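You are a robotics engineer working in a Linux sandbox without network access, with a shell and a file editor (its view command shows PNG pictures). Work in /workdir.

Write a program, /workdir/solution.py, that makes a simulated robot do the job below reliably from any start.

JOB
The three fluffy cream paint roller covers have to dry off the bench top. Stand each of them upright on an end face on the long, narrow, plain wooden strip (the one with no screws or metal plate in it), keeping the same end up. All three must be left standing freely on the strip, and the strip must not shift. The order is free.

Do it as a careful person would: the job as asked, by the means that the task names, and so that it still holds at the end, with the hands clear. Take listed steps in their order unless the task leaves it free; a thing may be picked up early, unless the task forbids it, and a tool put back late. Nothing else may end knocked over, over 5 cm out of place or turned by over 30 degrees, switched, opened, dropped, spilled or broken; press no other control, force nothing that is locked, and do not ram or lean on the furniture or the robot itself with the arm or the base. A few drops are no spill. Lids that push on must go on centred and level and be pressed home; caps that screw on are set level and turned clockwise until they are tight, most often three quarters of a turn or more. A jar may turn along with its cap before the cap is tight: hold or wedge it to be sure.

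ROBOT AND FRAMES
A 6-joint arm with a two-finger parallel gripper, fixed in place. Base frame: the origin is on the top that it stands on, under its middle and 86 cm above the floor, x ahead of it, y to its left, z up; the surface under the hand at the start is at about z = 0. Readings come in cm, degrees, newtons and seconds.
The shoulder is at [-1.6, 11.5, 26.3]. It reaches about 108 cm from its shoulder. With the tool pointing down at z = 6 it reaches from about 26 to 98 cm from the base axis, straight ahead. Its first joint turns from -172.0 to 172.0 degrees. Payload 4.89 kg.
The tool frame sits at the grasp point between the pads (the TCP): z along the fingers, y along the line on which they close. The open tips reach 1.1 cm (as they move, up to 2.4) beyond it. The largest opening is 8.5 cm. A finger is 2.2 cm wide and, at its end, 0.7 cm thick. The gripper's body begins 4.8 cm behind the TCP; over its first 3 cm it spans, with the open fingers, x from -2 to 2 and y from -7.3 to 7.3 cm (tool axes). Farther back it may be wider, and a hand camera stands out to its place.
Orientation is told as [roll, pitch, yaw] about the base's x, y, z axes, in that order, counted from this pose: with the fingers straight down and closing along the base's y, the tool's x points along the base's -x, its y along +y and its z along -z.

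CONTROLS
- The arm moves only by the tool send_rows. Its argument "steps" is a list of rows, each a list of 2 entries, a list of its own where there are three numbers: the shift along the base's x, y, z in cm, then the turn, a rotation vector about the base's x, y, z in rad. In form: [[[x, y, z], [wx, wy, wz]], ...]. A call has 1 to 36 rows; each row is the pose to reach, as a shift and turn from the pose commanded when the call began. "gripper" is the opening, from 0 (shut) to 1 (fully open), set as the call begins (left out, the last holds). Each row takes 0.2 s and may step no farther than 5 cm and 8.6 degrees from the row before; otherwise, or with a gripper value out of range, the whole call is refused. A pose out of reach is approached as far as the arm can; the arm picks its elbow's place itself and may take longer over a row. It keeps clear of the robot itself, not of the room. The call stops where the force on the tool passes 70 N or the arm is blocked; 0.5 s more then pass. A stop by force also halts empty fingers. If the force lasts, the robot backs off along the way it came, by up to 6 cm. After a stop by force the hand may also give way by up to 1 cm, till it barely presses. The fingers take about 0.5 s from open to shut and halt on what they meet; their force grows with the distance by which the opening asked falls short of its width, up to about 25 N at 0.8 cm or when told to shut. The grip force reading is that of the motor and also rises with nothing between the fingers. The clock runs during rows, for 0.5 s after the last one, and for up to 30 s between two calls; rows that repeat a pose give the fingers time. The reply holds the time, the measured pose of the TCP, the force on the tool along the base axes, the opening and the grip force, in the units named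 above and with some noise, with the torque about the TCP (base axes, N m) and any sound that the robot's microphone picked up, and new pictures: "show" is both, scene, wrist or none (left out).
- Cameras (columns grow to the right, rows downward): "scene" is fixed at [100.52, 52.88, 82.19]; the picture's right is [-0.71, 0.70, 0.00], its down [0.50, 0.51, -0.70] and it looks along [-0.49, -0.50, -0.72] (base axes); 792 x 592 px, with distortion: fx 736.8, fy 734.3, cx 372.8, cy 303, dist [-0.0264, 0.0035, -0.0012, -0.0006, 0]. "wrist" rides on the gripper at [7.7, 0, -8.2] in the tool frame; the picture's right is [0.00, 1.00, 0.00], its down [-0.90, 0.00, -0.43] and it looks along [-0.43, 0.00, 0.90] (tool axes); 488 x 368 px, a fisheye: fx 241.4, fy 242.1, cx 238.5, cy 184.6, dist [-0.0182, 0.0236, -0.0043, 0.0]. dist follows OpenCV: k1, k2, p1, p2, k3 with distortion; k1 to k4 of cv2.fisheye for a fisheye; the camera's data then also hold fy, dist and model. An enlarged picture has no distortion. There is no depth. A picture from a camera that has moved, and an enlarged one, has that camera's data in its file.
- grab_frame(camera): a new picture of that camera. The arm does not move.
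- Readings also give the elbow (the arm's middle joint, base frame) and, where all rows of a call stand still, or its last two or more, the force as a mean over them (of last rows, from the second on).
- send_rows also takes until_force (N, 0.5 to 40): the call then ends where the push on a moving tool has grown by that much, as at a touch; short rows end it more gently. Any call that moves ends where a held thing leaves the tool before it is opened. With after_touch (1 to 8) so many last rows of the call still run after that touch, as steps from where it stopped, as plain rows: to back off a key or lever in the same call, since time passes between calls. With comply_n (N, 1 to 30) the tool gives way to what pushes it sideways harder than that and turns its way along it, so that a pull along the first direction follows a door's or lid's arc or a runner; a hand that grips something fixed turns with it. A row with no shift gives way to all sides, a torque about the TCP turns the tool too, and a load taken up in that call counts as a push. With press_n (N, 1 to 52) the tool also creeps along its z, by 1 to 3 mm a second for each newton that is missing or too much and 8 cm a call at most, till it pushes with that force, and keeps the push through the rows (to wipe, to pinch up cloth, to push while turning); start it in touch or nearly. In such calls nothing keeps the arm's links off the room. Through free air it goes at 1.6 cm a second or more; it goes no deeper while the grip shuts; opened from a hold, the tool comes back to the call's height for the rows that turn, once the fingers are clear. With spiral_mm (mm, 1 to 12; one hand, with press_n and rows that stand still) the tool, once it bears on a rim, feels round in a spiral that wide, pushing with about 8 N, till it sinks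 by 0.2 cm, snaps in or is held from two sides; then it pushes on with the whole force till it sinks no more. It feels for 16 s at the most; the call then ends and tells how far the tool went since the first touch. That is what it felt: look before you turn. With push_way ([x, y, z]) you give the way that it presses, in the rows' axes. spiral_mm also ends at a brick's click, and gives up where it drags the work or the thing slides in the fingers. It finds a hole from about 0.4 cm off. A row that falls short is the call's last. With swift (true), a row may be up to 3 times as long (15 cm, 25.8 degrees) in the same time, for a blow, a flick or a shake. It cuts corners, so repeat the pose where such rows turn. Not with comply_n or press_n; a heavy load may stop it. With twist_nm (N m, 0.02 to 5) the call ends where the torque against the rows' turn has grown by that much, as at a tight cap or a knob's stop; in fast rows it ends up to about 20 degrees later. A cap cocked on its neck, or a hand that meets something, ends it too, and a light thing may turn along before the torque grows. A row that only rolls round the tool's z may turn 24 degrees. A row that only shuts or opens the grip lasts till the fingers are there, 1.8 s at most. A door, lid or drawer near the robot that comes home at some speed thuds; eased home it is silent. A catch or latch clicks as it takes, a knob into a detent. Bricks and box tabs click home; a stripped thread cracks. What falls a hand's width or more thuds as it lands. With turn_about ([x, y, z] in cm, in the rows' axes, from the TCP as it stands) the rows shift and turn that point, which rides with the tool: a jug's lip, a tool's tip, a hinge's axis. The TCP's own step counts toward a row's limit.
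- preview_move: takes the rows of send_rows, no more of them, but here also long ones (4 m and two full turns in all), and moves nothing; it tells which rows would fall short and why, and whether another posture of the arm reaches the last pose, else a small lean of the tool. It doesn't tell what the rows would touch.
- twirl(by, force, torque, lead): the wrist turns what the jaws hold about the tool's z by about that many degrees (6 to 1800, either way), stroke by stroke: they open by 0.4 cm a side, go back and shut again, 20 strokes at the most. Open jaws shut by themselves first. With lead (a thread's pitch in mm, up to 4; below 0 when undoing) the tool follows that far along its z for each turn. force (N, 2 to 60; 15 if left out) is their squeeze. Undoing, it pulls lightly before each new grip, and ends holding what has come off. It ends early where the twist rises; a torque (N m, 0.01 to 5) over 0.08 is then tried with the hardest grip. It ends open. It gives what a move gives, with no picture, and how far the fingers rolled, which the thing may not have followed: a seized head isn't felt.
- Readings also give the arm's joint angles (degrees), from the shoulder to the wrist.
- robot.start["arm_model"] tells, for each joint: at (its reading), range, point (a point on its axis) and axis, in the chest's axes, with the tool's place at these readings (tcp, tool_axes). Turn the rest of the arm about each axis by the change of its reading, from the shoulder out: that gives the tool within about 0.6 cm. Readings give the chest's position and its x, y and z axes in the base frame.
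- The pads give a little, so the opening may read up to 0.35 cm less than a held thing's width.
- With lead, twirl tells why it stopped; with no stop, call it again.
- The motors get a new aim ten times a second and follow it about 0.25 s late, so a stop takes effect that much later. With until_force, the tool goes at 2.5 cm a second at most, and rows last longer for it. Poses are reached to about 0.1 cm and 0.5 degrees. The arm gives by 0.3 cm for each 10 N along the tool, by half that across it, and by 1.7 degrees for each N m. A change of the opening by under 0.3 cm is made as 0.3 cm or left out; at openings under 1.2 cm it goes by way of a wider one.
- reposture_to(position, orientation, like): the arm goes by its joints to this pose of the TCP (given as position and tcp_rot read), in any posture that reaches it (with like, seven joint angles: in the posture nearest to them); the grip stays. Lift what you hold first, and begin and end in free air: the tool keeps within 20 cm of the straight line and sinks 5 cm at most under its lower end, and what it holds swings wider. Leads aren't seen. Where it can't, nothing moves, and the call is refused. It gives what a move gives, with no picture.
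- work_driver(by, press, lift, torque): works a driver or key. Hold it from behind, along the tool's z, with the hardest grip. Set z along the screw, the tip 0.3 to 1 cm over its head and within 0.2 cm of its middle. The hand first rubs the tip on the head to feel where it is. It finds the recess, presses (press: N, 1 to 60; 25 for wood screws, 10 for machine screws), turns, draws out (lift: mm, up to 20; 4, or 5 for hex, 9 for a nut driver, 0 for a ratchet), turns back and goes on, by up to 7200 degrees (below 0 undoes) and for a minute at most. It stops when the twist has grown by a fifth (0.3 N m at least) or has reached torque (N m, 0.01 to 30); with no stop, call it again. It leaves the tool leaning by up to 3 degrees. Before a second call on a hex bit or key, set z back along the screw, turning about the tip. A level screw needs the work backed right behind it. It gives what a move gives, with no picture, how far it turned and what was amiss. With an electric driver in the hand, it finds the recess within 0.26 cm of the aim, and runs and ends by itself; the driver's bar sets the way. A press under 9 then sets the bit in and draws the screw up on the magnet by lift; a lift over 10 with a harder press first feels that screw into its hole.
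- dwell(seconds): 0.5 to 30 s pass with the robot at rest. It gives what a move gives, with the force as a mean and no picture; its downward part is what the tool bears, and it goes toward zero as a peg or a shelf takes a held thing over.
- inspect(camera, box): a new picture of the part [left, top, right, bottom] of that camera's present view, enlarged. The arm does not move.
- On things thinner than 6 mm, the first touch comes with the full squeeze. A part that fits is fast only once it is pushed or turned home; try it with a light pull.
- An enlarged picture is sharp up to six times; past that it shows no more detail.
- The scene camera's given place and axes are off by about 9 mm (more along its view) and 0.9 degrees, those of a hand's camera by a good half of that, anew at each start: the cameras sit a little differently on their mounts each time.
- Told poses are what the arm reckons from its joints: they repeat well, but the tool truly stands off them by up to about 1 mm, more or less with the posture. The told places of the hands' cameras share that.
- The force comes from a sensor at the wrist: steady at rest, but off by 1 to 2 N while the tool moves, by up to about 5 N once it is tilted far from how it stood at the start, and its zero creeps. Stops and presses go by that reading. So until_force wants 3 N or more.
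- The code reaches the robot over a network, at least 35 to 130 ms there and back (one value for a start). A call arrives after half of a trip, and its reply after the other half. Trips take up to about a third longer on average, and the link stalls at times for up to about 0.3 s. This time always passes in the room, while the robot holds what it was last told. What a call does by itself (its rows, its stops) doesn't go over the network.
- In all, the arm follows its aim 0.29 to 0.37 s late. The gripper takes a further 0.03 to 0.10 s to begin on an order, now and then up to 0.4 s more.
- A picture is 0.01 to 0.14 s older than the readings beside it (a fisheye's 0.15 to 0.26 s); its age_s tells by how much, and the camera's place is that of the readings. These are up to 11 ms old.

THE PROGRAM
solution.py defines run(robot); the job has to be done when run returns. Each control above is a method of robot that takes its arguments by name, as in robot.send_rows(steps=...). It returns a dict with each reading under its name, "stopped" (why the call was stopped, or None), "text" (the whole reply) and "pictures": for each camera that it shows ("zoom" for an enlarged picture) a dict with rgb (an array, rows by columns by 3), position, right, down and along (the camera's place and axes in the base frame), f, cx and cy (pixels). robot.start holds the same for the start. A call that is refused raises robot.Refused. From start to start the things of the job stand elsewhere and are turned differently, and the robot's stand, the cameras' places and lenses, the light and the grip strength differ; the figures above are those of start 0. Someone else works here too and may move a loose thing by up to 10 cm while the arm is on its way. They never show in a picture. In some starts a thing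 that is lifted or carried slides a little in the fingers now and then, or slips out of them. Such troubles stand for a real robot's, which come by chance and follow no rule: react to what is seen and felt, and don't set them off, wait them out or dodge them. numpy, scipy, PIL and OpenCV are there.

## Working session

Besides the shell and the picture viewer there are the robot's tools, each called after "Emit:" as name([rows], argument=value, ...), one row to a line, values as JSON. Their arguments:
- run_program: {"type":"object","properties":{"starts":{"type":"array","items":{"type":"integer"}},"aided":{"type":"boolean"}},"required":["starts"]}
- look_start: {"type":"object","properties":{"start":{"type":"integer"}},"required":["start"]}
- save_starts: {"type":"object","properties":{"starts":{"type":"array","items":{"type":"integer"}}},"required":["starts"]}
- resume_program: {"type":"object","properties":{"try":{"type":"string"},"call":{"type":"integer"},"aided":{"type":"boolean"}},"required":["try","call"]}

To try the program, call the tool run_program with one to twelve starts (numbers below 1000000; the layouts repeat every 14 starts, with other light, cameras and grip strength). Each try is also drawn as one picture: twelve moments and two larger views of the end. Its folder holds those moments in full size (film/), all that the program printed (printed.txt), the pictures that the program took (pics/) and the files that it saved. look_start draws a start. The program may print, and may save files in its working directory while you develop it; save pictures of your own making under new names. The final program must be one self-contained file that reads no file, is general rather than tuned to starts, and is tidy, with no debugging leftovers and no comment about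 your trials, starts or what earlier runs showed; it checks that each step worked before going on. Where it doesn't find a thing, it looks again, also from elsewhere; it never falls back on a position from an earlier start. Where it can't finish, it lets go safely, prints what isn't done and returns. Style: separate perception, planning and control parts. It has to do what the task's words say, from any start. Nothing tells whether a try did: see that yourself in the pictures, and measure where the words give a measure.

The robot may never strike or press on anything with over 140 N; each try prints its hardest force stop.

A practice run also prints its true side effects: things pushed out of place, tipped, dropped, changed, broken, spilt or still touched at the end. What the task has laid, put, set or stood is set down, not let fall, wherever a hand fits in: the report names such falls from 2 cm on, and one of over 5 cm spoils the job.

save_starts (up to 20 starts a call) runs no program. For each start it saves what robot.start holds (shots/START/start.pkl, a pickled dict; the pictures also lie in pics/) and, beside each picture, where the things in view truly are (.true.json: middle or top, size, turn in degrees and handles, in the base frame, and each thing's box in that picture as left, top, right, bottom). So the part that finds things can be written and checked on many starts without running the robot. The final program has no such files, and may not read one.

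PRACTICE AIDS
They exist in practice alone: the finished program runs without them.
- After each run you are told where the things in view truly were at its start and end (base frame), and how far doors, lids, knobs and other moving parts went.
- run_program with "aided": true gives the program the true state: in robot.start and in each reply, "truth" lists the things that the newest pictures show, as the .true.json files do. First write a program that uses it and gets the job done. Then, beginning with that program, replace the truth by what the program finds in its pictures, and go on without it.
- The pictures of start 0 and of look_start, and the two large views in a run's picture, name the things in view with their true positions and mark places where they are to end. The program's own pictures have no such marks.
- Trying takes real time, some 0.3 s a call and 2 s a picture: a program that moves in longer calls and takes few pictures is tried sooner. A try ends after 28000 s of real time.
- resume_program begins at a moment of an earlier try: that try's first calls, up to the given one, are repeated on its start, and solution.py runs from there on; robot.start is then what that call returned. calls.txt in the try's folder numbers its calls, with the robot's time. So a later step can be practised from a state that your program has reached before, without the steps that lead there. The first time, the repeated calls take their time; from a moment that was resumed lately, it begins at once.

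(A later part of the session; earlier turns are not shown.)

```bash
cd /workdir && cat dev/p1_perc.py
```

```text
# ---------------------------------------------------------------------------------- perception

OUTLINE_STEPS = np.linspace(-0.94, 0.94, 18)
FOOT_ARC = 3  # This part of a cover's outline takes on the bench's colour and gives no sharp edge.
MOUNT_SPREAD = {"scene": np.array([0.7, 0.7, 1.2, 0.9, 0.9, 0.9]),
                "wrist": np.array([0.4, 0.4, 0.6, 0.5, 0.5, 0.5])}


class Camera:
    """What is learnt of a camera: its mount's error and the bench's colour as it sees it."""

    def __init__(self, name):
        self.name = name
        self.error = np.zeros(6)
        self.bench = None


class View:
    """One picture with its lens, its colour channels and what the robot hides in it."""

    def __init__(self, camera, picture, reading, spheres):
        self.camera, self.picture, self.spheres = camera, picture, spheres
        self.tcp, self.tool = np.array(reading["position"]), measured_axes(reading)
        self.opening = reading["opening"]
        self.axes = np.array([picture["right"], picture["down"], picture["along"]], float)
        rgb = picture["rgb"].astype(np.float32) + 4
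        self.light = cv2.GaussianBlur(rgb.mean(axis=2), (0, 0), 0.6)
        red, green, blue = cv2.split(np.log(cv2.GaussianBlur(rgb, (0, 0), 1.0)))
        self.yellow = green - blue
        self.hue = 0.3 * self.yellow - 0.7 * (red - green)
        self._cream = None

    @property
    def cream(self):
        """From 0 to 1, how much each pixel has the covers' colour, judged against the bench's."""
        if self._cream is None:
            hue, yellow = self.hue - self.camera.bench[0], self.yellow - self.camera.bench[1]
            self._cream = (np.clip((hue - 0.018) / 0.024, 0, 1) * np.clip((0.13 - hue) / 0.03, 0, 1)
                           * np.clip((0.12 - abs(yellow + 0.06)) / 0.04, 0, 1)
                           * np.clip((self.light - 40) / 20, 0, 1))
        return self._cream

    @property
    def eye(self):
        return np.asarray(self.picture["position"]) + self.camera.error[:3] @ self.axes

    def project(self, points):
        """The pixels of points, and whether they are within the picture."""
        picture = self.picture
        turn = Rotation.from_rotvec(self.camera.error[3:], degrees=True).as_matrix()
        x, y, z = np.moveaxis((points - self.eye) @ (turn @ self.axes).T, -1, 0)
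        k = picture["dist"]
        off_axis = np.maximum(np.hypot(x, y), 1e-9)
        angle = np.arctan2(off_axis, z)
        if picture["model"] == "fisheye":
            scale = angle * np.polyval([k[3], k[2], k[1], k[0], 1], angle ** 2) / off_axis
            x, y = x * scale, y * scale
        else:
            x, y = x / np.maximum(z, 1), y / np.maximum(z, 1)
            r2 = x * x + y * y
            scale = np.polyval([k[4], k[1], k[0], 1], r2)
            x, y = (x * scale + 2 * k[2] * x * y + k[3] * (r2 + 2 * x * x),
                    y * scale + 2 * k[3] * x * y + k[2] * (r2 + 2 * y * y))
        u, v = picture["f"] * x + picture["cx"], picture["fy"] * y + picture["cy"]
        rows, columns = self.light.shape
        within = (angle < 0.98) & (u > 3) & (u < columns - 4) & (v > 3) & (v < rows - 4)
        return np.stack([u, v], axis=-1), within

    def hidden(self, points):
        """Whether the hand or the arm is in front of these points."""
        if self.camera.name == "wrist":
            eye, local = (self.eye - self.tcp) @ self.tool, (points - self.tcp) @ self.tool
            hidden = np.zeros(points.shape[:-1], bool)
            for face in (1.3, -1.3):
                share = (eye[0] - face) / np.maximum(eye[0] - local[..., 0], 1e-6)
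                _, y, z = np.moveaxis(eye + share[..., None] * (local - eye), -1, 0)
                finger = (abs(y) > self.opening / 2 - 0.1) & (abs(y) < 8.5) & (z < 2.5)
                hidden |= (share < 1) & (finger | (z < -5.2))
            return hidden
        rays, centres = points - self.eye, self.spheres[:, :3] - self.eye
        depth = unit(rays) @ centres.T
        hit = (centres ** 2).sum(1) - depth ** 2 < (self.spheres[:, 3] + 0.4) ** 2
        return (hit & (depth < np.linalg.norm(rays, axis=-1)[..., None] + 1)).any(axis=-1)

    @staticmethod
    def sample(image, pixels):
        return map_coordinates(image, [pixels[..., 1], pixels[..., 0]], order=1, mode="nearest")

    def trace(self, outline):
        """Pixels, outward normals and visibility of an outline of shape (..., 4, steps, 3)."""
        pixels, within = self.project(outline)
        normals = unit(np.gradient(pixels, axis=-2))[..., ::-1] * [1, -1]
        inner, _ = self.project(0.9 * outline + 0.1 * outline.mean(axis=(-2, -3), keepdims=True))
        normals *= np.sign((normals * (pixels - inner)).sum(-1, keepdims=True))
        return pixels, normals, within & ~self.hidden(outline)

    def learn_bench(self, strip):
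        """Take the bench's colour from around the strip, unless it is known."""
        if self.camera.bench is None:
            along, across = np.meshgrid(np.arange(-34.0, 35), [-9.0, -8, -7, 7, 8, 9])
            points = strip.point(along, across) * [1, 1, 0]
            pixels, within = self.project(points)
            pixels = pixels[within & ~self.hidden(points)]
            if len(pixels) > 100:
                self.camera.bench = np.median([self.sample(self.hue, pixels),
                                               self.sample(self.yellow, pixels)], axis=1)


def cover_outlines(eye, centres, axes, half_width=COVER_RADIUS):
    """The two flanks and two rim arcs that bound covers as seen from eye.

    The columns of axes are a cover's wide way, the way it is squeezed, and its length.
    """
    scale = np.array([COVER_RADIUS, half_width, COVER_HEIGHT / 2])
    local = np.einsum("nij,ni->nj", axes, eye - centres) / scale
    facing = np.arctan2(local[:, 1:2], local[:, :1])
    half = np.arccos(1 / np.maximum(np.hypot(local[:, :1], local[:, 1:2]), 1))
    flat = np.zeros((len(centres), len(OUTLINE_STEPS)))
    angles = [facing + side * half + flat for side in (1, -1)]
    heights = [flat + OUTLINE_STEPS] * 2
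    for end in (1, -1):
        face_seen = local[:, 2:] * end > 1
        angles.append(np.where(face_seen, facing + np.pi + (np.pi - half) * OUTLINE_STEPS,
                               facing + half * OUTLINE_STEPS))
        heights.append(flat + end)
    angles, heights = np.stack(angles, axis=1), np.stack(heights, axis=1)
    points = np.stack([np.cos(angles), np.sin(angles), heights], axis=-1) * scale
    return centres[:, None, None] + np.einsum("nij,npkj->npki", axes, points)


def standing_outlines(eye, feet):
    feet = np.atleast_2d(feet)
    return cover_outlines(eye, feet + COVER_HEIGHT / 2 * UP, np.tile(np.eye(3), (len(feet), 1, 1)))


def strip_outline(strip):
    """The rim of the strip's top face: two long sides and two ends."""
    ones = np.ones_like(OUTLINE_STEPS)
    along = np.array([OUTLINE_STEPS, OUTLINE_STEPS, ones, -ones]) * STRIP_LENGTH / 2
    across = np.array([ones, -ones, 0.8 * OUTLINE_STEPS, 0.8 * OUTLINE_STEPS]) * STRIP_WIDTH / 2
    return strip.point(along, across)


def cover_evidence(view, outlines, slack):
    """For each outline, the shares of it that the picture bears out and that it contradicts."""
    pixels, normals, visible = view.trace(outlines)
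    reach = slack * view.picture["f"] / np.linalg.norm(outlines - view.eye, axis=-1, keepdims=True)
    inside = view.sample(view.cream, pixels - np.maximum(reach, 2) * normals)
    outside = view.sample(view.cream, pixels + np.maximum(reach, 2) * normals)
    return (np.mean(visible * inside * (1 - outside), axis=(-1, -2)),
            np.mean(visible * (1 - inside), axis=(-1, -2)))


@dataclass
class Edges:
    """Edge points found along an outline. Shown marks where one ought to have been found."""
    pixels: np.ndarray
    normals: np.ndarray
    found: np.ndarray
    shown: np.ndarray


def find_edges(view, outline, reach, is_strip):
    """Look for the thing's edge within reach pixels of each point of the outline."""
    pixels, normals, shown = view.trace(outline)
    offsets = np.arange(-reach - 2.5, reach + 2.6, 0.5)
    lines = pixels[..., None, :] + offsets[:, None] * normals[..., None, :]
    light, hue, yellow, cream = (view.sample(image, lines)
                                 for image in (view.light, view.hue, view.yellow, view.cream))

    def fall(profile, span=1):
        size = len(offsets)
        return profile[..., 5 - span:size - 5 - span] - profile[..., 5 + span:size - 5 + span]

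    darkening = fall(light) / light.mean(axis=-1, keepdims=True)
    if is_strip:
        woody = (hue < view.camera.bench[0] + 0.025) & (yellow > view.camera.bench[1] - 0.13)
        foot, _ = view.project(outline - STRIP_HEIGHT * UP)
        shown &= woody.all(axis=-1) & (((foot - pixels) * normals).sum(-1) < 0.7)
        strength = np.maximum(darkening, 0) / 0.02
    else:
        contrast = np.sqrt((darkening / 0.05) ** 2 + (fall(hue) / 0.007) ** 2
                           + (fall(yellow) / 0.02) ** 2)
        strength = contrast * np.clip(2 * fall(cream, 5) - 0.4, 0, 1) / 0.7
        shown &= cream.mean(axis=-1) < 0.9
        shown[FOOT_ARC] = False
    best = np.clip(strength.argmax(axis=-1), 1, strength.shape[-1] - 2)[..., None]
    before, peak, after = (np.take_along_axis(strength, best + k, -1)[..., 0] for k in (-1, 0, 1))
    fraction = 0.5 * (before - after) / np.minimum(before - 2 * peak + after, -1e-6)
    shift = offsets[5:-5][best[..., 0]] + 0.5 * np.clip(fraction, -1, 1)
    found = shown & (peak > 1) & (peak >= np.maximum(before, after))
    return Edges(pixels + shift[..., None] * normals, normals, found, shown)


@dataclass
class Fit:
    values: np.ndarray
    spread: np.ndarray
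    matched: np.ndarray
    shown: np.ndarray

    @property
    def support(self):
        return self.matched.sum() / max(self.shown.sum(), 1)


def fit_outlines(model, guess, spread, reaches, first=None, prior=None):
    """Adjust values until the outlines of model(values) lie on the pictures' edges.

    The model yields (view, outline, is_strip). The values are held near prior by their spread.
    First may give the outlines along which the edges are sought in the first round.
    """
    values = np.array(guess, float)
    prior = values.copy() if prior is None else prior
    spread = np.asarray(spread, float)
    for reach in reaches:
        edges = [find_edges(view, outline, reach, is_strip)
                 for view, outline, is_strip in first or list(model(values))]

        def misses(trial):
            return [((view.project(outline)[0] - edge.pixels) * edge.normals).sum(-1)[edge.found]
                    for (view, outline, _), edge in zip(model(trial), edges)]

        base = np.concatenate(misses(values))
        slopes = np.array([np.concatenate(misses(values + step)) - base
                           for step in 0.01 * np.eye(len(values))]).T / 0.01
        change = np.zeros_like(values)
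        for tolerance in (50.0 if first else reach, 0.5 * reach, 0.3 * reach, 0.3 * reach):
            weights = 1 / (1 + ((base + slopes @ change) / tolerance) ** 2) / 1.5
            normal = (slopes.T * weights) @ slopes + np.diag(spread ** -2)
            change = -np.linalg.solve(normal, (slopes.T * weights) @ base
                                      + (values - prior) / spread ** 2)
        values, first = values + change, None
    return Fit(values, np.sqrt(np.diag(np.linalg.inv(normal))),
               np.array([(abs(miss) < 0.7 * reach).sum() for miss in misses(values)]),
               np.array([edge.shown.sum() for edge in edges]))


def fit_strip(views, strip, reaches=(6, 4, 3)):
    def model(values):
        return [(view, strip_outline(Strip(*values)), True) for view in views]
    return fit_outlines(model, strip.vector, [2, 2, 3], reaches)


def fit_cover(views, foot, height_spread=0.02):
    def model(values):
        return [(view, standing_outlines(view.eye, values)[0], False) for view in views]
    return fit_outlines(model, foot, [2, 2, height_spread], (8, 4, 3))


def search_strip(view, middle=(0.0, 0.0), half_size=125.0, headings=np.arange(-90, 90, 2.0)):
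    """The best match of a wood-coloured bar of the strip's size, lighter than its surroundings."""
    cell = 0.5
    ticks = np.arange(-half_size, half_size + 0.1, cell)
    plane = np.dstack([*np.meshgrid(ticks + middle[0], ticks + middle[1]),
                       np.full((len(ticks),) * 2, STRIP_HEIGHT)])
    pixels, within = view.project(plane)
    channels = cv2.GaussianBlur(np.dstack([np.log(view.light), view.hue, view.yellow]), (0, 0), 0.8)
    flat = cv2.remap(channels, pixels.astype(np.float32), None, cv2.INTER_LINEAR)
    flat *= (within & (flat[..., 2] > 0.07) & (flat[..., 1] < 0.02))[..., None]
    length, width, pivot = int(STRIP_LENGTH / cell), int(STRIP_WIDTH / cell), (len(ticks) - 1) / 2

    def rim(image, axis, side, distance, span, sight):
        change = np.roll(image, side, axis) - np.roll(image, -side, axis)
        edge = (np.clip(change[..., 0] / 0.12, -0.3, 1)
                * ((abs(change[..., 1]) < 0.035) & (abs(change[..., 2]) < 0.12)))
        edge = cv2.blur(edge, (span, 1) if axis == 0 else (1, span))
        faces = sight[1 - axis] * side > 0
        return np.max([np.roll(edge, -side * (distance + extra), axis)
                       for extra in range(-1, 6 if faces else 2)], axis=0)

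    best_score, best = 0.0, None
    for heading in headings:
        turn = cv2.getRotationMatrix2D((pivot, pivot), float(heading), 1)
        image = cv2.warpAffine(flat, turn, flat.shape[:2], flags=cv2.INTER_NEAREST)
        sight = -turn[:, :2] @ view.axes[2, :2]
        sides = [rim(image, 0, side, width // 2, length, sight) for side in (1, -1)]
        ends = [rim(image, 1, side, length // 2, width - 3, sight) for side in (1, -1)]
        stubs = np.minimum(*(rim(image, 0, side, width // 2, width, sight) for side in (1, -1)))
        runs_on = np.maximum(*(np.roll(stubs, side * (length // 2 + width), 1) for side in (1, -1)))
        score = (0.4 * np.minimum(*sides) + 0.2 * sum(sides) + 0.1 * sum(ends)
                 - 0.35 * np.maximum(runs_on, 0))
        row, column = np.unravel_index(cv2.blur(score, (3, 3)).argmax(), score.shape)
        if score[row, column] > best_score:
            x, y = (cv2.invertAffineTransform(turn) @ [column, row, 1] - pivot) * cell + middle
            best_score, best = float(score[row, column]), Strip(x, y, float(heading))
    return best, best_score


def search_covers(views, strip, known=()):
    """Upright covers besides the known ones, best first, as (foot, score)."""
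    x, y = np.meshgrid(np.arange(-125.0, 125), np.arange(-125.0, 125))
    feet = np.c_[x.ravel(), y.ravel(), np.zeros(x.size)]
    feet = feet[(np.hypot(x, y).ravel() < 125) & (np.hypot(x, y).ravel() > 15)]
    feet[:, 2] = strip.ground(feet)
    likely = np.zeros(len(feet), bool)
    for view in views:
        pixels, within = view.project(feet[:, None] + np.outer([2, 7, 12, 17, 21], UP))
        likely |= (view.sample(view.cream, pixels) * within).sum(axis=1) > 2.5
    feet = feet[likely]
    if not len(feet):
        return []
    scores = np.zeros(len(feet))
    for view in views:
        agree, contradict = cover_evidence(view, standing_outlines(view.eye, feet), 0.9)
        scores += agree - contradict
    found = []
    while len(found) + len(known) < COVER_COUNT:
        for foot in [*known, *(foot for foot, _ in found)]:
            scores[np.hypot(*(feet - foot)[:, :2].T) < 1.8 * COVER_RADIUS] = -1
        best = scores.argmax()
        if scores[best] < 0.2:
            break
        found.append((feet[best].copy(), float(scores[best])))
    return found


def calibrate(views, strip):
    """Correct the cameras' mounts so that all views agree. Returns the strip, or None."""
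    cameras = list({view.camera.name: view.camera for view in views}.values())
    sightings, feet = [], []
    for view in views:
        near, _ = search_strip(view, (strip.x, strip.y), 42.0, strip.heading + np.arange(-6, 7, 2))
        fit = fit_strip([view], near or strip, (8, 6, 6))
        if fit.support > 0.6 and fit.matched.sum() >= 12:
            seen = Strip(*fit.values)
            sightings.append((view, None, strip_outline(seen)))
        for foot, _ in search_covers([view], strip):
            fit = fit_cover([view], foot, height_spread=1.0)
            if fit.support > 0.6 and fit.matched.sum() >= 25:
                if all(gap(fit.values, other) > 5 for other in feet):
                    feet.append(np.array([*fit.values[:2], foot[2]]))
                index = int(np.argmin([gap(fit.values, other) for other in feet]))
                sightings.append((view, index, standing_outlines(view.eye, fit.values)[0]))
    mounts = 6 * len(cameras)

    def model(values):
        for k, camera in enumerate(cameras):
            camera.error = values[6 * k:6 * k + 6].copy()
        places = values[mounts + 3:].reshape(-1, 2)
        return [(view, strip_outline(Strip(*values[mounts:mounts + 3])), True) if index is None else
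                (view, standing_outlines(view.eye, [*places[index], feet[index][2]])[0], False)
                for view, index, _ in sightings]

    guess = np.concatenate([camera.error for camera in cameras] + [strip.vector]
                           + [foot[:2] for foot in feet])
    spread = np.concatenate([MOUNT_SPREAD[camera.name] for camera in cameras]
                            + [np.full(len(guess) - mounts, 10.0)])
    prior = np.r_[np.zeros(mounts), guess[mounts:]]
    while sum(index is None and view.camera.name == "wrist" for view, index, _ in sightings) >= 2:
        model(guess)
        first = [(view, outline, index is None) for view, index, outline in sightings]
        fit = fit_outlines(model, guess, spread, (5, 4, 3, 2.5), first, prior)
        shares = fit.matched / np.maximum(fit.shown, 1)
        if shares.min() > 0.55:
            model(fit.values)
            return Strip(*fit.values[mounts:mounts + 3])
        del sightings[shares.argmin()]
    model(guess)
    return None


def track_cover(views, foot):
    """Where the cover that stood at foot is now, or None if it is no longer near there."""
    x, y = np.meshgrid(*[np.arange(-2.4, 2.5, 0.4)] * 2)
    feet = foot + np.c_[x.ravel(), y.ravel(), np.zeros(x.size)]
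    agree, contradict = np.stack([cover_evidence(view, standing_outlines(view.eye, feet), 0.5)
                                  for view in views], axis=1)
    scores = (agree - contradict).sum(axis=0)
    best = scores.argmax()
    if scores[best] < -0.15:
        return None
    close = [view for view, share in zip(views, agree[:, best])
             if view.camera.name == "wrist" and gap(view.eye, foot) < 25 and share > 0.35]
    fit = fit_cover(close or views, feet[best])
    if fit.support > 0.5 and fit.matched.sum() >= 25 and (close or gap(fit.values, foot) > 1.2):
        return np.array([*fit.values[:2], foot[2]])
    return foot


def strip_stays(views, strip):
    """Whether each side and end of the strip that the views show is still in its place."""
    edges = [find_edges(view, strip_outline(strip), 5, True) for view in views]
    found = sum(edge.found.sum(axis=1) for edge in edges)
    shown = sum(edge.shown.sum(axis=1) for edge in edges)
    return not np.any((shown >= 12) & (found < 0.2 * shown))


class HoldWatch:
    """Follows a gripped cover by the mottling of its nap and by its outline."""

    SLIDES = np.arange(-0.45, 4.6, 0.15)
    PIVOTS = np.r_[-24:-6:2, -6:7, 8:25:2]

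    def __init__(self, wrist, hold):
        self.holds = [Hold(hold.depth - slide, hold.ahead, hold.slant + pivot)
                      for slide in self.SLIDES for pivot in self.PIVOTS]
        self.nap = self.mottling(wrist, *self.locate(wrist, [hold]))[0]

    @staticmethod
    def locate(view, holds):
        axes = Hold.axes(view.tool, [hold.slant for hold in holds])
        tops = view.tcp + np.einsum("nij,nj->ni", axes, [[h.ahead, 0, h.depth] for h in holds])
        return tops, axes

    @staticmethod
    def mottling(wrist, tops, axes):
        """The pattern on the upper part of the side that faces the hand's camera."""
        below, round_ = np.meshgrid(np.arange(0.3, 9, 0.12), np.radians(np.linspace(-45, 45, 9)))
        surface = np.dstack([-COVER_RADIUS * np.cos(round_), wrist.opening / 2 * np.sin(round_),
                             -below])
        pixels, _ = wrist.project(tops[:, None, None] + np.einsum("nij,pkj->npki", axes, surface))
        light = wrist.sample(np.log(cv2.GaussianBlur(wrist.light, (0, 0), 1.0)), pixels)
        fine, coarse = (gaussian_filter1d(light, size, mode="nearest") for size in (1, 4))
        return unit(np.clip(fine - coarse, -0.02, 0.02).reshape(len(tops), -1))

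    def look(self, wrist, scene):
        """The hold that suits the views best, and how well."""
        tops, axes = self.locate(wrist, self.holds)
        centres = tops - COVER_HEIGHT / 2 * axes[:, :, 2]
        scores = self.mottling(wrist, tops, axes) @ self.nap
        for view, slack in ((wrist, 0.2), (scene, 0.6)):
            outlines = cover_outlines(view.eye, centres, axes, wrist.opening / 2)
            agree, contradict = cover_evidence(view, outlines, slack)
            scores += 0.5 * (agree - contradict)
        return self.holds[scores.argmax()], float(scores.max())
```

```bash
cd /workdir && cat dev/p2_plan.py
```

```text
# ------------------------------------------------------------------------------------ planning

GRIP_DEPTH = 3.7
PALM_ROOM = 4.4
HOVER_HEIGHT, TRAVEL_HEIGHT, LOOKOUT_HEIGHT = 30.0, 33.0, 40.0
CARRY_HEIGHT = STRIP_HEIGHT + 1.2
CARRY_STEP, RIM_STEP = 3.0, 1.2
SPACING = 12.0
SLOTS = np.arange(-24.0, 24.1, 2.0)
LEAST_MARGIN, AMPLE_MARGIN = 1.2, 4.0
CAMERA_OFFSET = 7.7


@dataclass
class Transfer:
    """One cover's way: its foot, the grasp, its place on the strip and the tool's heading there."""
    foot: np.ndarray
    grasp: np.ndarray
    place: np.ndarray
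    heading: float


def at_height(pose, height):
    return np.array([pose[0], pose[1], height, pose[3], pose[4]])


def drawn_back(pose, height):
    """The pose drawn back along the fingers until the TCP is at this height."""
    fingers = tool_axes(pose)[0, :, 2]
    return pose + [*fingers * (height - pose[2]) / fingers[2], 0, 0]


def grasp_hold(lean):
    """The deepest hold that keeps the cover's rim off the palm."""
    sine, cosine = np.sin(np.radians(lean)), np.cos(np.radians(lean))
    return Hold(min(GRIP_DEPTH, (PALM_ROOM - COVER_RADIUS * sine) / cosine), 0.0, lean)


def well_placed(foot, strip):
    along, across = strip.local(foot)
    return foot[2] > 1 and abs(across) < 0.8 and abs(along) < STRIP_LENGTH / 2 - COVER_RADIUS


def carry_step(foot, place, strip):
    """The share of the way to place for the next step, shortest where the foot crosses the rim."""
    distance = gap(foot, place)
    shares = np.linspace(1, 0.1, 19) * min(1.0, CARRY_STEP / max(distance, 1e-6))
    now = strip.outside(foot)
    if now < 1.0:
        return shares[0]
    after = strip.outside(foot + np.outer(shares, place - foot))
    return shares[np.argmax(after >= min(now - RIM_STEP, COVER_RADIUS + 0.3))]


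def resting_place(foot, strip):
    """The nearest place where a held cover can stand firmly, on the strip or clear of it."""
    along, across = strip.local(foot)
    if strip.outside(foot) < 1.0 and foot[2] > STRIP_HEIGHT - 0.6:
        limit = STRIP_LENGTH / 2 - COVER_RADIUS - 1
        return strip.point(np.clip(along, -limit, limit))
    x, y = np.meshgrid(*[np.arange(-9.0, 9.1, 0.5)] * 2)
    places = np.c_[x.ravel() + foot[0], y.ravel() + foot[1], np.zeros(x.size)]
    places = places[strip.outside(places) > COVER_RADIUS + 1]
    return places[np.hypot(*(places - foot)[:, :2].T).argmin()]


class Planner:
    """Chooses poses and ways that the arm reaches without coming near a standing cover."""

    def __init__(self, arm):
        self.arm = arm

    def margin(self, way, covers, carrying=False):
        """The least room between robot and covers along a way; below zero if it isn't reached."""
        poses = [way[0][None]]
        for a, b in zip(way, way[1:]):
            count = int(max(np.linalg.norm((b - a)[:3]) / 1.5, abs(b - a)[3:].max() / 5))
            poses.append(np.linspace(a, b, count + 2)[1:])
        poses = np.vstack(poses)
        reached, _, spheres = self.arm.posture(poses)
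        margin = AMPLE_MARGIN if reached.all() else -10.0
        for foot in covers:
            beside = np.hypot(spheres[..., 0] - foot[0], spheres[..., 1] - foot[1]) - COVER_RADIUS
            above = spheres[..., 2] - foot[2] - COVER_HEIGHT
            room = np.hypot(np.maximum(beside, 0), np.maximum(above, 0)) - spheres[..., 3]
            margin = min(margin, room.min())
            if carrying:
                margin = min(margin, np.hypot(*(poses[:, :2] - foot[:2]).T).min() - 2 * COVER_RADIUS)
        return margin

    def route(self, start, goal, covers):
        """The way with the most room from start to goal over the covers, or None."""
        ways = []
        for height in (TRAVEL_HEIGHT, LOOKOUT_HEIGHT, LOOKOUT_HEIGHT + 7):
            ends = [drawn_back(pose, max(pose[2], height)) for pose in (start, goal)]
            middle = (ends[0] + ends[1]) / 2
            middle[:2] = (self.arm.shoulder + 55 * level(self.arm.bearing(middle)))[:2]
            ways += [[*ends, goal], [ends[0], middle, ends[1], goal]]
        margins = [self.margin(way[:-1], covers) - 0.1 * k for k, way in enumerate(ways)]
        return ways[int(np.argmax(margins))] if max(margins) > 0.5 else None

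    def along_strip(self, strip, point):
        """The strip's heading that points away from the robot at this point."""
        bearing = self.arm.bearing(point)
        return bearing + wrap(strip.heading - bearing, 180)

    def lookout(self, point, heading, covers=()):
        """A pose with the hand's camera over the point, or as near to it as the arm gets."""
        outward = level(self.arm.bearing(point))
        for shift in sorted(range(-40, 41, 4), key=abs):
            tcp = np.asarray(point) + CAMERA_OFFSET * level(heading) + shift * outward
            pose = np.array([tcp[0], tcp[1], LOOKOUT_HEIGHT, heading, 0.0])
            if self.margin([pose], covers) > 2 and 30 < self.arm.posture(pose)[1][0] < 145:
                return pose
        return None

    def survey_poses(self, strip, covers):
        """Three differently turned looks at the strip, each from a place of its own."""
        heading = self.along_strip(strip, strip.vector)
        poses = [self.lookout(strip.point(0) + along * level(heading), heading + turn, covers)
                 for turn, along in ((-90, 12), (0, -8), (90, -12))]
        return [pose for pose in poses if pose is not None]

    def search_poses(self, covers):
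        """Looks from elsewhere, spread over the bench before the robot."""
        poses = [self.lookout(self.arm.shoulder + radius * level(bearing), bearing + turn, covers)
                 for radius, bearing, turn in ((50, 0, 0), (70, 0, 90), (70, -35, -90),
                                               (45, -60, 0), (70, 30, -90))]
        return [pose for pose in poses if pose is not None]

    def grasps(self, foot, others):
        """The ways to take a cover by its top, cheapest first, as (cost, pose)."""
        options = []
        for lean, turn in itertools.product((0, 15, 25, 35, 40, 45, 50, 55), range(-90, 91, 15)):
            cost = 0.15 * lean + 0.02 * abs(turn)
            if len(options) >= 3 and cost > options[2][0]:
                continue
            pose = grasp_hold(lean).pose(foot, self.arm.bearing(foot) + turn)
            way = [drawn_back(pose, TRAVEL_HEIGHT), pose, at_height(pose, pose[2] + CARRY_HEIGHT)]
            margin = self.margin(way, others)
            if margin > LEAST_MARGIN:
                stretch = max(0.0, 30 - self.arm.posture(pose)[1][0])
                options.append((cost + 2 * (AMPLE_MARGIN - margin) + 0.3 * stretch, pose))
                options.sort(key=lambda option: option[0])
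        return options[:3]

    @staticmethod
    def places(foot, waiting, placed, strip):
        """Free places on the strip, as (length of this and the later carries, place)."""
        slots = [point for point in strip.point(SLOTS)
                 if all(gap(point, other) > SPACING - 0.5 for other in placed)]
        lengths = np.array([[gap(start, point) for point in slots] for start in (foot, *waiting)])
        apart = np.array([[gap(a, b) > SPACING - 0.5 for a in slots] for b in slots])
        best = {}
        for choice in itertools.permutations(range(len(slots)), len(lengths)):
            if all(apart[a, b] for a, b in itertools.combinations(choice, 2)):
                total = sum(row[k] for row, k in zip(lengths, choice))
                best[choice[0]] = min(total, best.get(choice[0], np.inf))
        return [(total, slots[k]) for k, total in best.items()]

    def transfers(self, foot, waiting, placed, strip):
        """The ways to bring one cover onto the strip, cheapest first."""
        others, options = [*waiting, *placed], []
        places = self.places(foot, waiting, placed, strip)
        for (cost, grasp), (length, place) in itertools.product(self.grasps(foot, others), places):
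            hold = grasp_hold(grasp[4])
            for heading, extra in ((self.along_strip(strip, place), 0.0), (grasp[3], 1.0)):
                base = cost + extra + 0.15 * length
                if len(options) >= 6 and base > options[5][0]:
                    continue
                down = hold.pose(place, heading)
                height = COVER_HEIGHT + CARRY_HEIGHT - hold.depth
                carry = [at_height(grasp, height), at_height(down, height), down]
                margin = min(self.margin(carry, others, carrying=True),
                             self.margin([down, drawn_back(down, TRAVEL_HEIGHT)], others))
                if margin > LEAST_MARGIN:
                    options.append((base + 2 * (AMPLE_MARGIN - margin),
                                    Transfer(foot, grasp, place, heading)))
                    options.sort(key=lambda option: option[0])
        return [transfer for _, transfer in options[:6]]

    def plan(self, waiting, placed, strip):
        """Transfers for as many of the waiting covers as can be had, the farthest first."""
        best = []
        for k in np.argsort([-gap(foot, self.arm.shoulder) for foot in waiting]):
            rest = waiting[:k] + waiting[k + 1:]
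            for transfer in self.transfers(waiting[k], rest, placed, strip):
                plan = [transfer, *self.plan(rest, [*placed, transfer.place], strip)]
                if len(plan) == len(waiting):
                    return plan
                best = max(best, plan, key=len)
        return best
```

```bash
cd /workdir && cat dev/p3_ctrl.py && cat dev/p9_dev.py
```

```text
# ------------------------------------------------------------------------------------- control

ROW_TIME, MAX_ROWS = 0.2, 30
FREE_SPEED, NEAR_SPEED, TOUCH_SPEED, TURN_SPEED = 15.0, 6.0, 1.5, 30.0
TOUCH_FORCE = 4.0
LEAST_DEPTH = 1.6
LEAST_HOLD_SCORE = 0.55
MAX_ROUNDS = 20


class GiveUp(Exception):
    """The job cannot be carried on."""


class Hand:
    """Moves the tool and turns the replies into poses and views."""

    def __init__(self, robot, arm):
        self.robot, self.arm = robot, arm
        self.cameras = {name: Camera(name) for name in ("wrist", "scene")}
        self.take(robot.start, 0.0)

    def take(self, reading, heading):
        _, pitch, yaw = reading["tcp_rot"]
        self.reading = reading
        self.pose = np.array([*reading["position"], heading + wrap(yaw - heading), -pitch])

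    def send(self, poses, **options):
        """Go through the poses, a row each. Returns whether the call ran to its end."""
        turns = Rotation.from_matrix(tool_axes(poses) @ measured_axes(self.reading).T).as_rotvec()
        steps = np.stack([poses[:, :3] - self.pose[:3], turns], axis=1).tolist()
        self.take(self.robot.send_rows(steps=steps, **options), poses[-1, 3])
        return not self.reading["stopped"]

    def move(self, way, speed, look=False, **options):
        """Follow the way with a soft start and end. Returns whether nothing stopped the move."""
        way = np.array([self.pose, *way])
        legs = np.diff(way, axis=0)
        times = np.maximum(np.linalg.norm(legs[:, :3], axis=1) / speed,
                           np.linalg.norm(legs[:, 3:], axis=1) / TURN_SPEED) + 1e-3
        count = int(np.ceil(times.sum() / ROW_TIME)) + 2
        middles = np.arange(count) + 0.5
        pace = np.minimum(np.minimum(middles, count - middles), 2)
        moments = np.r_[np.cumsum(pace) / pace.sum(), [1] * 2 * look] * times.sum()
        poses = np.array([np.interp(moments, np.r_[0, times.cumsum()], part) for part in way.T]).T
        calls = np.array_split(poses, int(np.ceil(len(poses) / MAX_ROWS)))
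        return all(self.send(rows, show="both" if look and rows is calls[-1] else "none", **options)
                   for rows in calls)

    def grip(self, opening):
        """Open or shut the fingers, give them time to settle, and look."""
        self.send(self.pose[None], gripper=opening)
        self.send(np.tile(self.pose, (5, 1)), show="both")

    def look(self):
        """The views of the hand's camera and the fixed one, from where the tool is."""
        pictures = self.reading.get("pictures") or {}
        spheres = self.arm.posture(self.pose)[2][0]
        return [View(camera, pictures.get(name) or self.robot.grab_frame(camera=name)["pictures"][name],
                     self.reading, spheres) for name, camera in self.cameras.items()]

    @property
    def is_open(self):
        return self.reading["opening"] > 2 * COVER_RADIUS + 1

    @property
    def is_holding(self):
        return 1.5 < self.reading["opening"] < 2 * COVER_RADIUS


class Job:
    """Keeps track of the strip and the covers, and stands the covers on the strip one by one."""

    def __init__(self, robot):
        self.planner = Planner(Arm(robot.start))
        self.hand = Hand(robot, self.planner.arm)
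        self.strip = None
        self.covers = []

    def work(self):
        self.hand.move([at_height(self.hand.pose, max(self.hand.pose[2], LOOKOUT_HEIGHT))],
                       FREE_SPEED, look=True)
        for _ in range(MAX_ROUNDS):
            if self.strip is None:
                self.find_strip()
            if len(self.covers) < COVER_COUNT:
                self.find_covers()
            waiting, placed = self.sorted_covers()
            if waiting:
                plan = self.planner.plan(waiting, placed, self.strip)
                if not plan:
                    raise GiveUp("there is no clear way to take the next cover")
                self.transfer(plan[0])
            elif len(placed) < COVER_COUNT:
                raise GiveUp("no other upright cover is to be seen")
            elif self.confirm():
                return
        raise GiveUp("the covers did not stay where they were put")

    def sorted_covers(self):
        """The covers that still have to be moved, and those that stand well on the strip."""
        done = [self.strip is not None and well_placed(foot, self.strip) for foot in self.covers]
        return ([foot for foot, placed in zip(self.covers, done) if not placed],
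                [foot for foot, placed in zip(self.covers, done) if placed])

    def travel(self, goal):
        """Take the empty hand over the covers to the goal, if there is a way, and look."""
        way = self.planner.route(self.hand.pose, goal, self.covers)
        if way is not None and not self.hand.move(way, FREE_SPEED, look=True):
            raise GiveUp("the arm was stopped on its way")
        return way is not None

    def find_strip(self):
        """Look for the strip from here, then from elsewhere, until a survey bears it out."""
        for pose in [None, *self.planner.search_poses(self.covers)]:
            if pose is None or self.travel(pose):
                wrist, scene = self.hand.look()
                for view, middle, size in ((scene, (0, 0), 125), (wrist, wrist.eye[:2], 60)):
                    guess, score = search_strip(view, middle, size)
                    if score > 0.45 and self.survey(guess, scene):
                        return
        raise GiveUp("the strip is nowhere to be seen")

    def survey(self, guess, scene):
        """Look at the supposed strip from above. Returns whether it is the strip."""
        views = [scene]
        for pose in self.planner.survey_poses(guess, self.covers):
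            if self.travel(pose):
                views += self.hand.look()
        for camera in self.hand.cameras.values():
            camera.bench = None
        for view in views:
            view.learn_bench(guess)
        if any(view.camera.bench is None for view in views):
            return False
        self.strip = calibrate(views, guess)
        if self.strip is not None:
            self.covers = []
            self.add_covers(views)
        return self.strip is not None

    def add_covers(self, views):
        for foot, _ in search_covers(views, self.strip, self.covers):
            fit = fit_cover(views, foot)
            if fit.support > 0.45 and fit.matched.sum() >= 25:
                self.covers.append(np.array([*fit.values[:2], foot[2]]))

    def find_covers(self):
        """Look from other places until all covers are found or the places are used up."""
        for pose in (self.planner.survey_poses(self.strip, self.covers)
                     + self.planner.search_poses(self.covers)):
            if len(self.covers) < COVER_COUNT and self.travel(pose):
                views = self.hand.look()
                self.track_covers(views)

    def track_covers(self, views):
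        tracked = [track_cover(views, foot) for foot in self.covers]
        self.covers = [foot for foot in tracked if foot is not None]
        if len(self.covers) < COVER_COUNT:
            self.add_covers(views)

    def observe(self):
        """Bring strip and covers up to date. Returns whether all is about where it was."""
        views, before = self.hand.look(), self.covers
        self.track_covers(views)
        if not strip_stays(views, self.strip):
            self.strip = None
        return (self.strip is not None and len(before) == len(self.covers)
                and all(min(gap(foot, old) for old in before) < 2 for foot in self.covers))

    def confirm(self):
        """Take the hand clear and check from there that all covers stand on the strip."""
        self.travel(self.planner.survey_poses(self.strip, self.covers)[0])
        return self.observe() and len(self.sorted_covers()[1]) == COVER_COUNT

    def transfer(self, transfer):
        """Carry out a transfer as far as it goes well; the hand ends empty above the covers."""
        hold = self.approach(transfer)
        if hold is not None:
            self.hand.grip(0.0)
            if self.hand.is_holding:
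                hold.depth = transfer.foot[2] + COVER_HEIGHT - self.hand.pose[2]
                self.covers = [foot for foot in self.covers if gap(foot, self.hand.pose) > COVER_RADIUS]
                self.carry(hold, transfer)
        self.withdraw()
        if self.strip is not None:
            self.observe()

    def approach(self, transfer):
        """Bring the open fingers round the cover, looking on the way. Returns the hold, or None."""
        hold, heading = grasp_hold(transfer.grasp[4]), transfer.grasp[3]
        if not self.travel(drawn_back(transfer.grasp, HOVER_HEIGHT + transfer.foot[2])):
            raise GiveUp("there is no clear way to the next cover")
        over_top = transfer.foot[2] + COVER_HEIGHT + 3
        for height in (over_top, transfer.grasp[2], None):
            if not self.observe():
                return None
            foot = min(self.covers, key=lambda foot: gap(foot, transfer.foot))
            pose = hold.pose(foot, heading)
            if well_placed(foot, self.strip):
                return None
            if height is None:
                hold.ahead = float((foot - self.hand.pose[:3]) @ level(heading))
                return hold if gap(pose, self.hand.pose) < 0.7 else None
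            way = [drawn_back(pose, self.hand.pose[2]), drawn_back(pose, height)]
            if not self.hand.move(way, NEAR_SPEED, look=True):
                return None

    def carry(self, hold, transfer):
        """Lift the gripped cover and bring it to its place, or set it down where that fails."""
        watch = HoldWatch(self.hand.look()[0], hold)
        foot, heading = hold.foot(self.hand.pose), self.hand.pose[3]
        share, height = 0.0, CARRY_HEIGHT
        while True:
            target = foot + share * (transfer.place - foot)
            heading += share * (transfer.heading - heading)
            self.hand.move([hold.pose(np.array([*target[:2], height]), heading)], NEAR_SPEED, look=True)
            if not self.hand.is_holding:
                return
            views = self.hand.look()
            hold, score = watch.look(*views)
            foot = hold.foot(self.hand.pose)
            over_strip = resting_place(foot, self.strip)[2] > 0
            shallow = hold.depth < LEAST_DEPTH
            if (self.hand.reading["stopped"] or score < LEAST_HOLD_SCORE
                    or (shallow and not over_strip)):
                place = resting_place(foot, self.strip)
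                break
            if share == 1:
                place = transfer.place
                break
            share = carry_step(foot, transfer.place, self.strip)
            height = STRIP_HEIGHT + 0.3 if shallow else CARRY_HEIGHT
        self.set_down(watch, hold, place, heading)

    def set_down(self, watch, hold, place, heading):
        """Lower the cover onto the place until it is felt to stand there, and seen to be upright."""
        for _ in range(4):
            height = max(hold.foot(self.hand.pose)[2], place[2] + 0.3)
            self.hand.move([hold.pose(np.array([*place[:2], height]), heading)], NEAR_SPEED)
            touched = not self.hand.move([hold.pose(place - 1.0 * UP, heading)], TOUCH_SPEED,
                                         look=True, until_force=TOUCH_FORCE)
            hold, _ = watch.look(*self.hand.look())
            foot = hold.foot(self.hand.pose)
            if not self.hand.is_holding or (touched and abs(foot[2] - place[2]) < 0.6
                                            and abs(hold.slant - self.hand.pose[4]) < 3.5):
                break
        self.covers.append(np.array([*foot[:2], place[2]]))

    def withdraw(self):
        """Open the fingers and draw them back over the covers."""
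        if not self.hand.is_open:
            self.hand.grip(1.0)
        if self.hand.pose[2] < TRAVEL_HEIGHT - 1:
            self.hand.move([drawn_back(self.hand.pose, TRAVEL_HEIGHT)], NEAR_SPEED, look=True)

    def let_go(self):
        """Stand down whatever is in the fingers and take the hand clear."""
        if self.hand.is_holding:
            lower = self.hand.pose - [0, 0, CARRY_HEIGHT + 1, 0, 0]
            self.hand.move([lower], TOUCH_SPEED, until_force=TOUCH_FORCE)
        self.withdraw()


def run(robot):
    job = Job(robot)
    try:
        job.work()
    except (GiveUp, robot.Refused) as reason:
        job.let_go()
        missing = COVER_COUNT - len(job.sorted_covers()[1])
        print(f"Not done: {missing} of {COVER_COUNT} covers not known to be on the strip ({reason}).")
    else:
        print("All covers stand on the strip.")


# ---- development only
import pickle as _pickle, traceback as _tb, sys as _sys
_run = run
_LOG = []; _TR = []
def _say(*a):
    _TR.append(' '.join(np.array2string(x, precision=2, suppress_small=True) if isinstance(x, np.ndarray) else '%.2f' % x if isinstance(x, float) else str(x) for x in a))
class _Proxy:
    def __init__(s, robot): s.r = robot; s.start = robot.start; s.Refused = robot.Refused; _LOG.append(('start', dict(robot.start)))
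    def __getattr__(s, name):
        def call(**kw):
            r = getattr(s.r, name)(**kw)
            tag = '/'.join(f.name for f in _tb.extract_stack() if f.name in ('find_strip', 'survey', 'find_covers', 'confirm', 'approach', 'carry', 'set_down', 'withdraw', 'grip', 'look', 'let_go'))
            _LOG.append((tag, dict(r)))
            tr = [(*t['centre'], t['tilt']) for t in (r.get('truth') or []) if t['name'] == 'roller cover']
            _say(len(_LOG) - 1, tag, name if name != 'send_rows' else '', r.get('t'), r.get('position'), r.get('tcp_rot'), r.get('opening'), (r.get('stopped') or '')[:60], 'THUD' if 'thud' in r['text'] else '', str(tr).replace(' ', '') if tr else '')
            return r
        return call
def _wrap(owner, name, after):
    get = owner.get if isinstance(owner, dict) else lambda n: getattr(owner, n)
    f = get(name)
    def g(*a, **k):
        r = f(*a, **k); after(r, *a); return r
    owner.__setitem__(name, g) if isinstance(owner, dict) else setattr(owner, name, g)
_wrap(HoldWatch, 'look', lambda r, w, v, sc: _say('    hold %.2f %.2f %.0f score %.2f' % (r[0].depth, r[0].ahead, r[0].slant, r[1]), 'foot', r[0].foot(_JOB[0].hand.pose), 'stays', strip_stays([v, sc], _JOB[0].strip)))
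_wrap(Job, 'observe', lambda r, j: _say('    observe', r, j.strip is not None, *j.covers))
_wrap(Job, 'survey', lambda r, j, *a: (_say('    survey', r, j.strip and j.strip.vector, *j.covers), _LOG.append(('cal', {'text': '', 'cal': {n: (c.error, c.bench) for n, c in j.hand.cameras.items()}, 'strip': j.strip and j.strip.vector}))))
_JOB = []
_wrap(Job, '__init__', lambda r, j, *a: _JOB.append(j))
def run(robot):
    try: _run(_Proxy(robot))
    except Exception: _TR.append(_tb.format_exc()); print(_tb.format_exc()[-600:])
    finally:
        open('trace.txt', 'w').write('\n'.join(_TR)); _pickle.dump(_LOG, open('log.pkl', 'wb'))
        print('calls', len(_LOG), 'grips', sum(t.endswith('grip') for t, _ in _LOG) // 4, 'surveys', sum(t == 'cal' for t, _ in _LOG))
```

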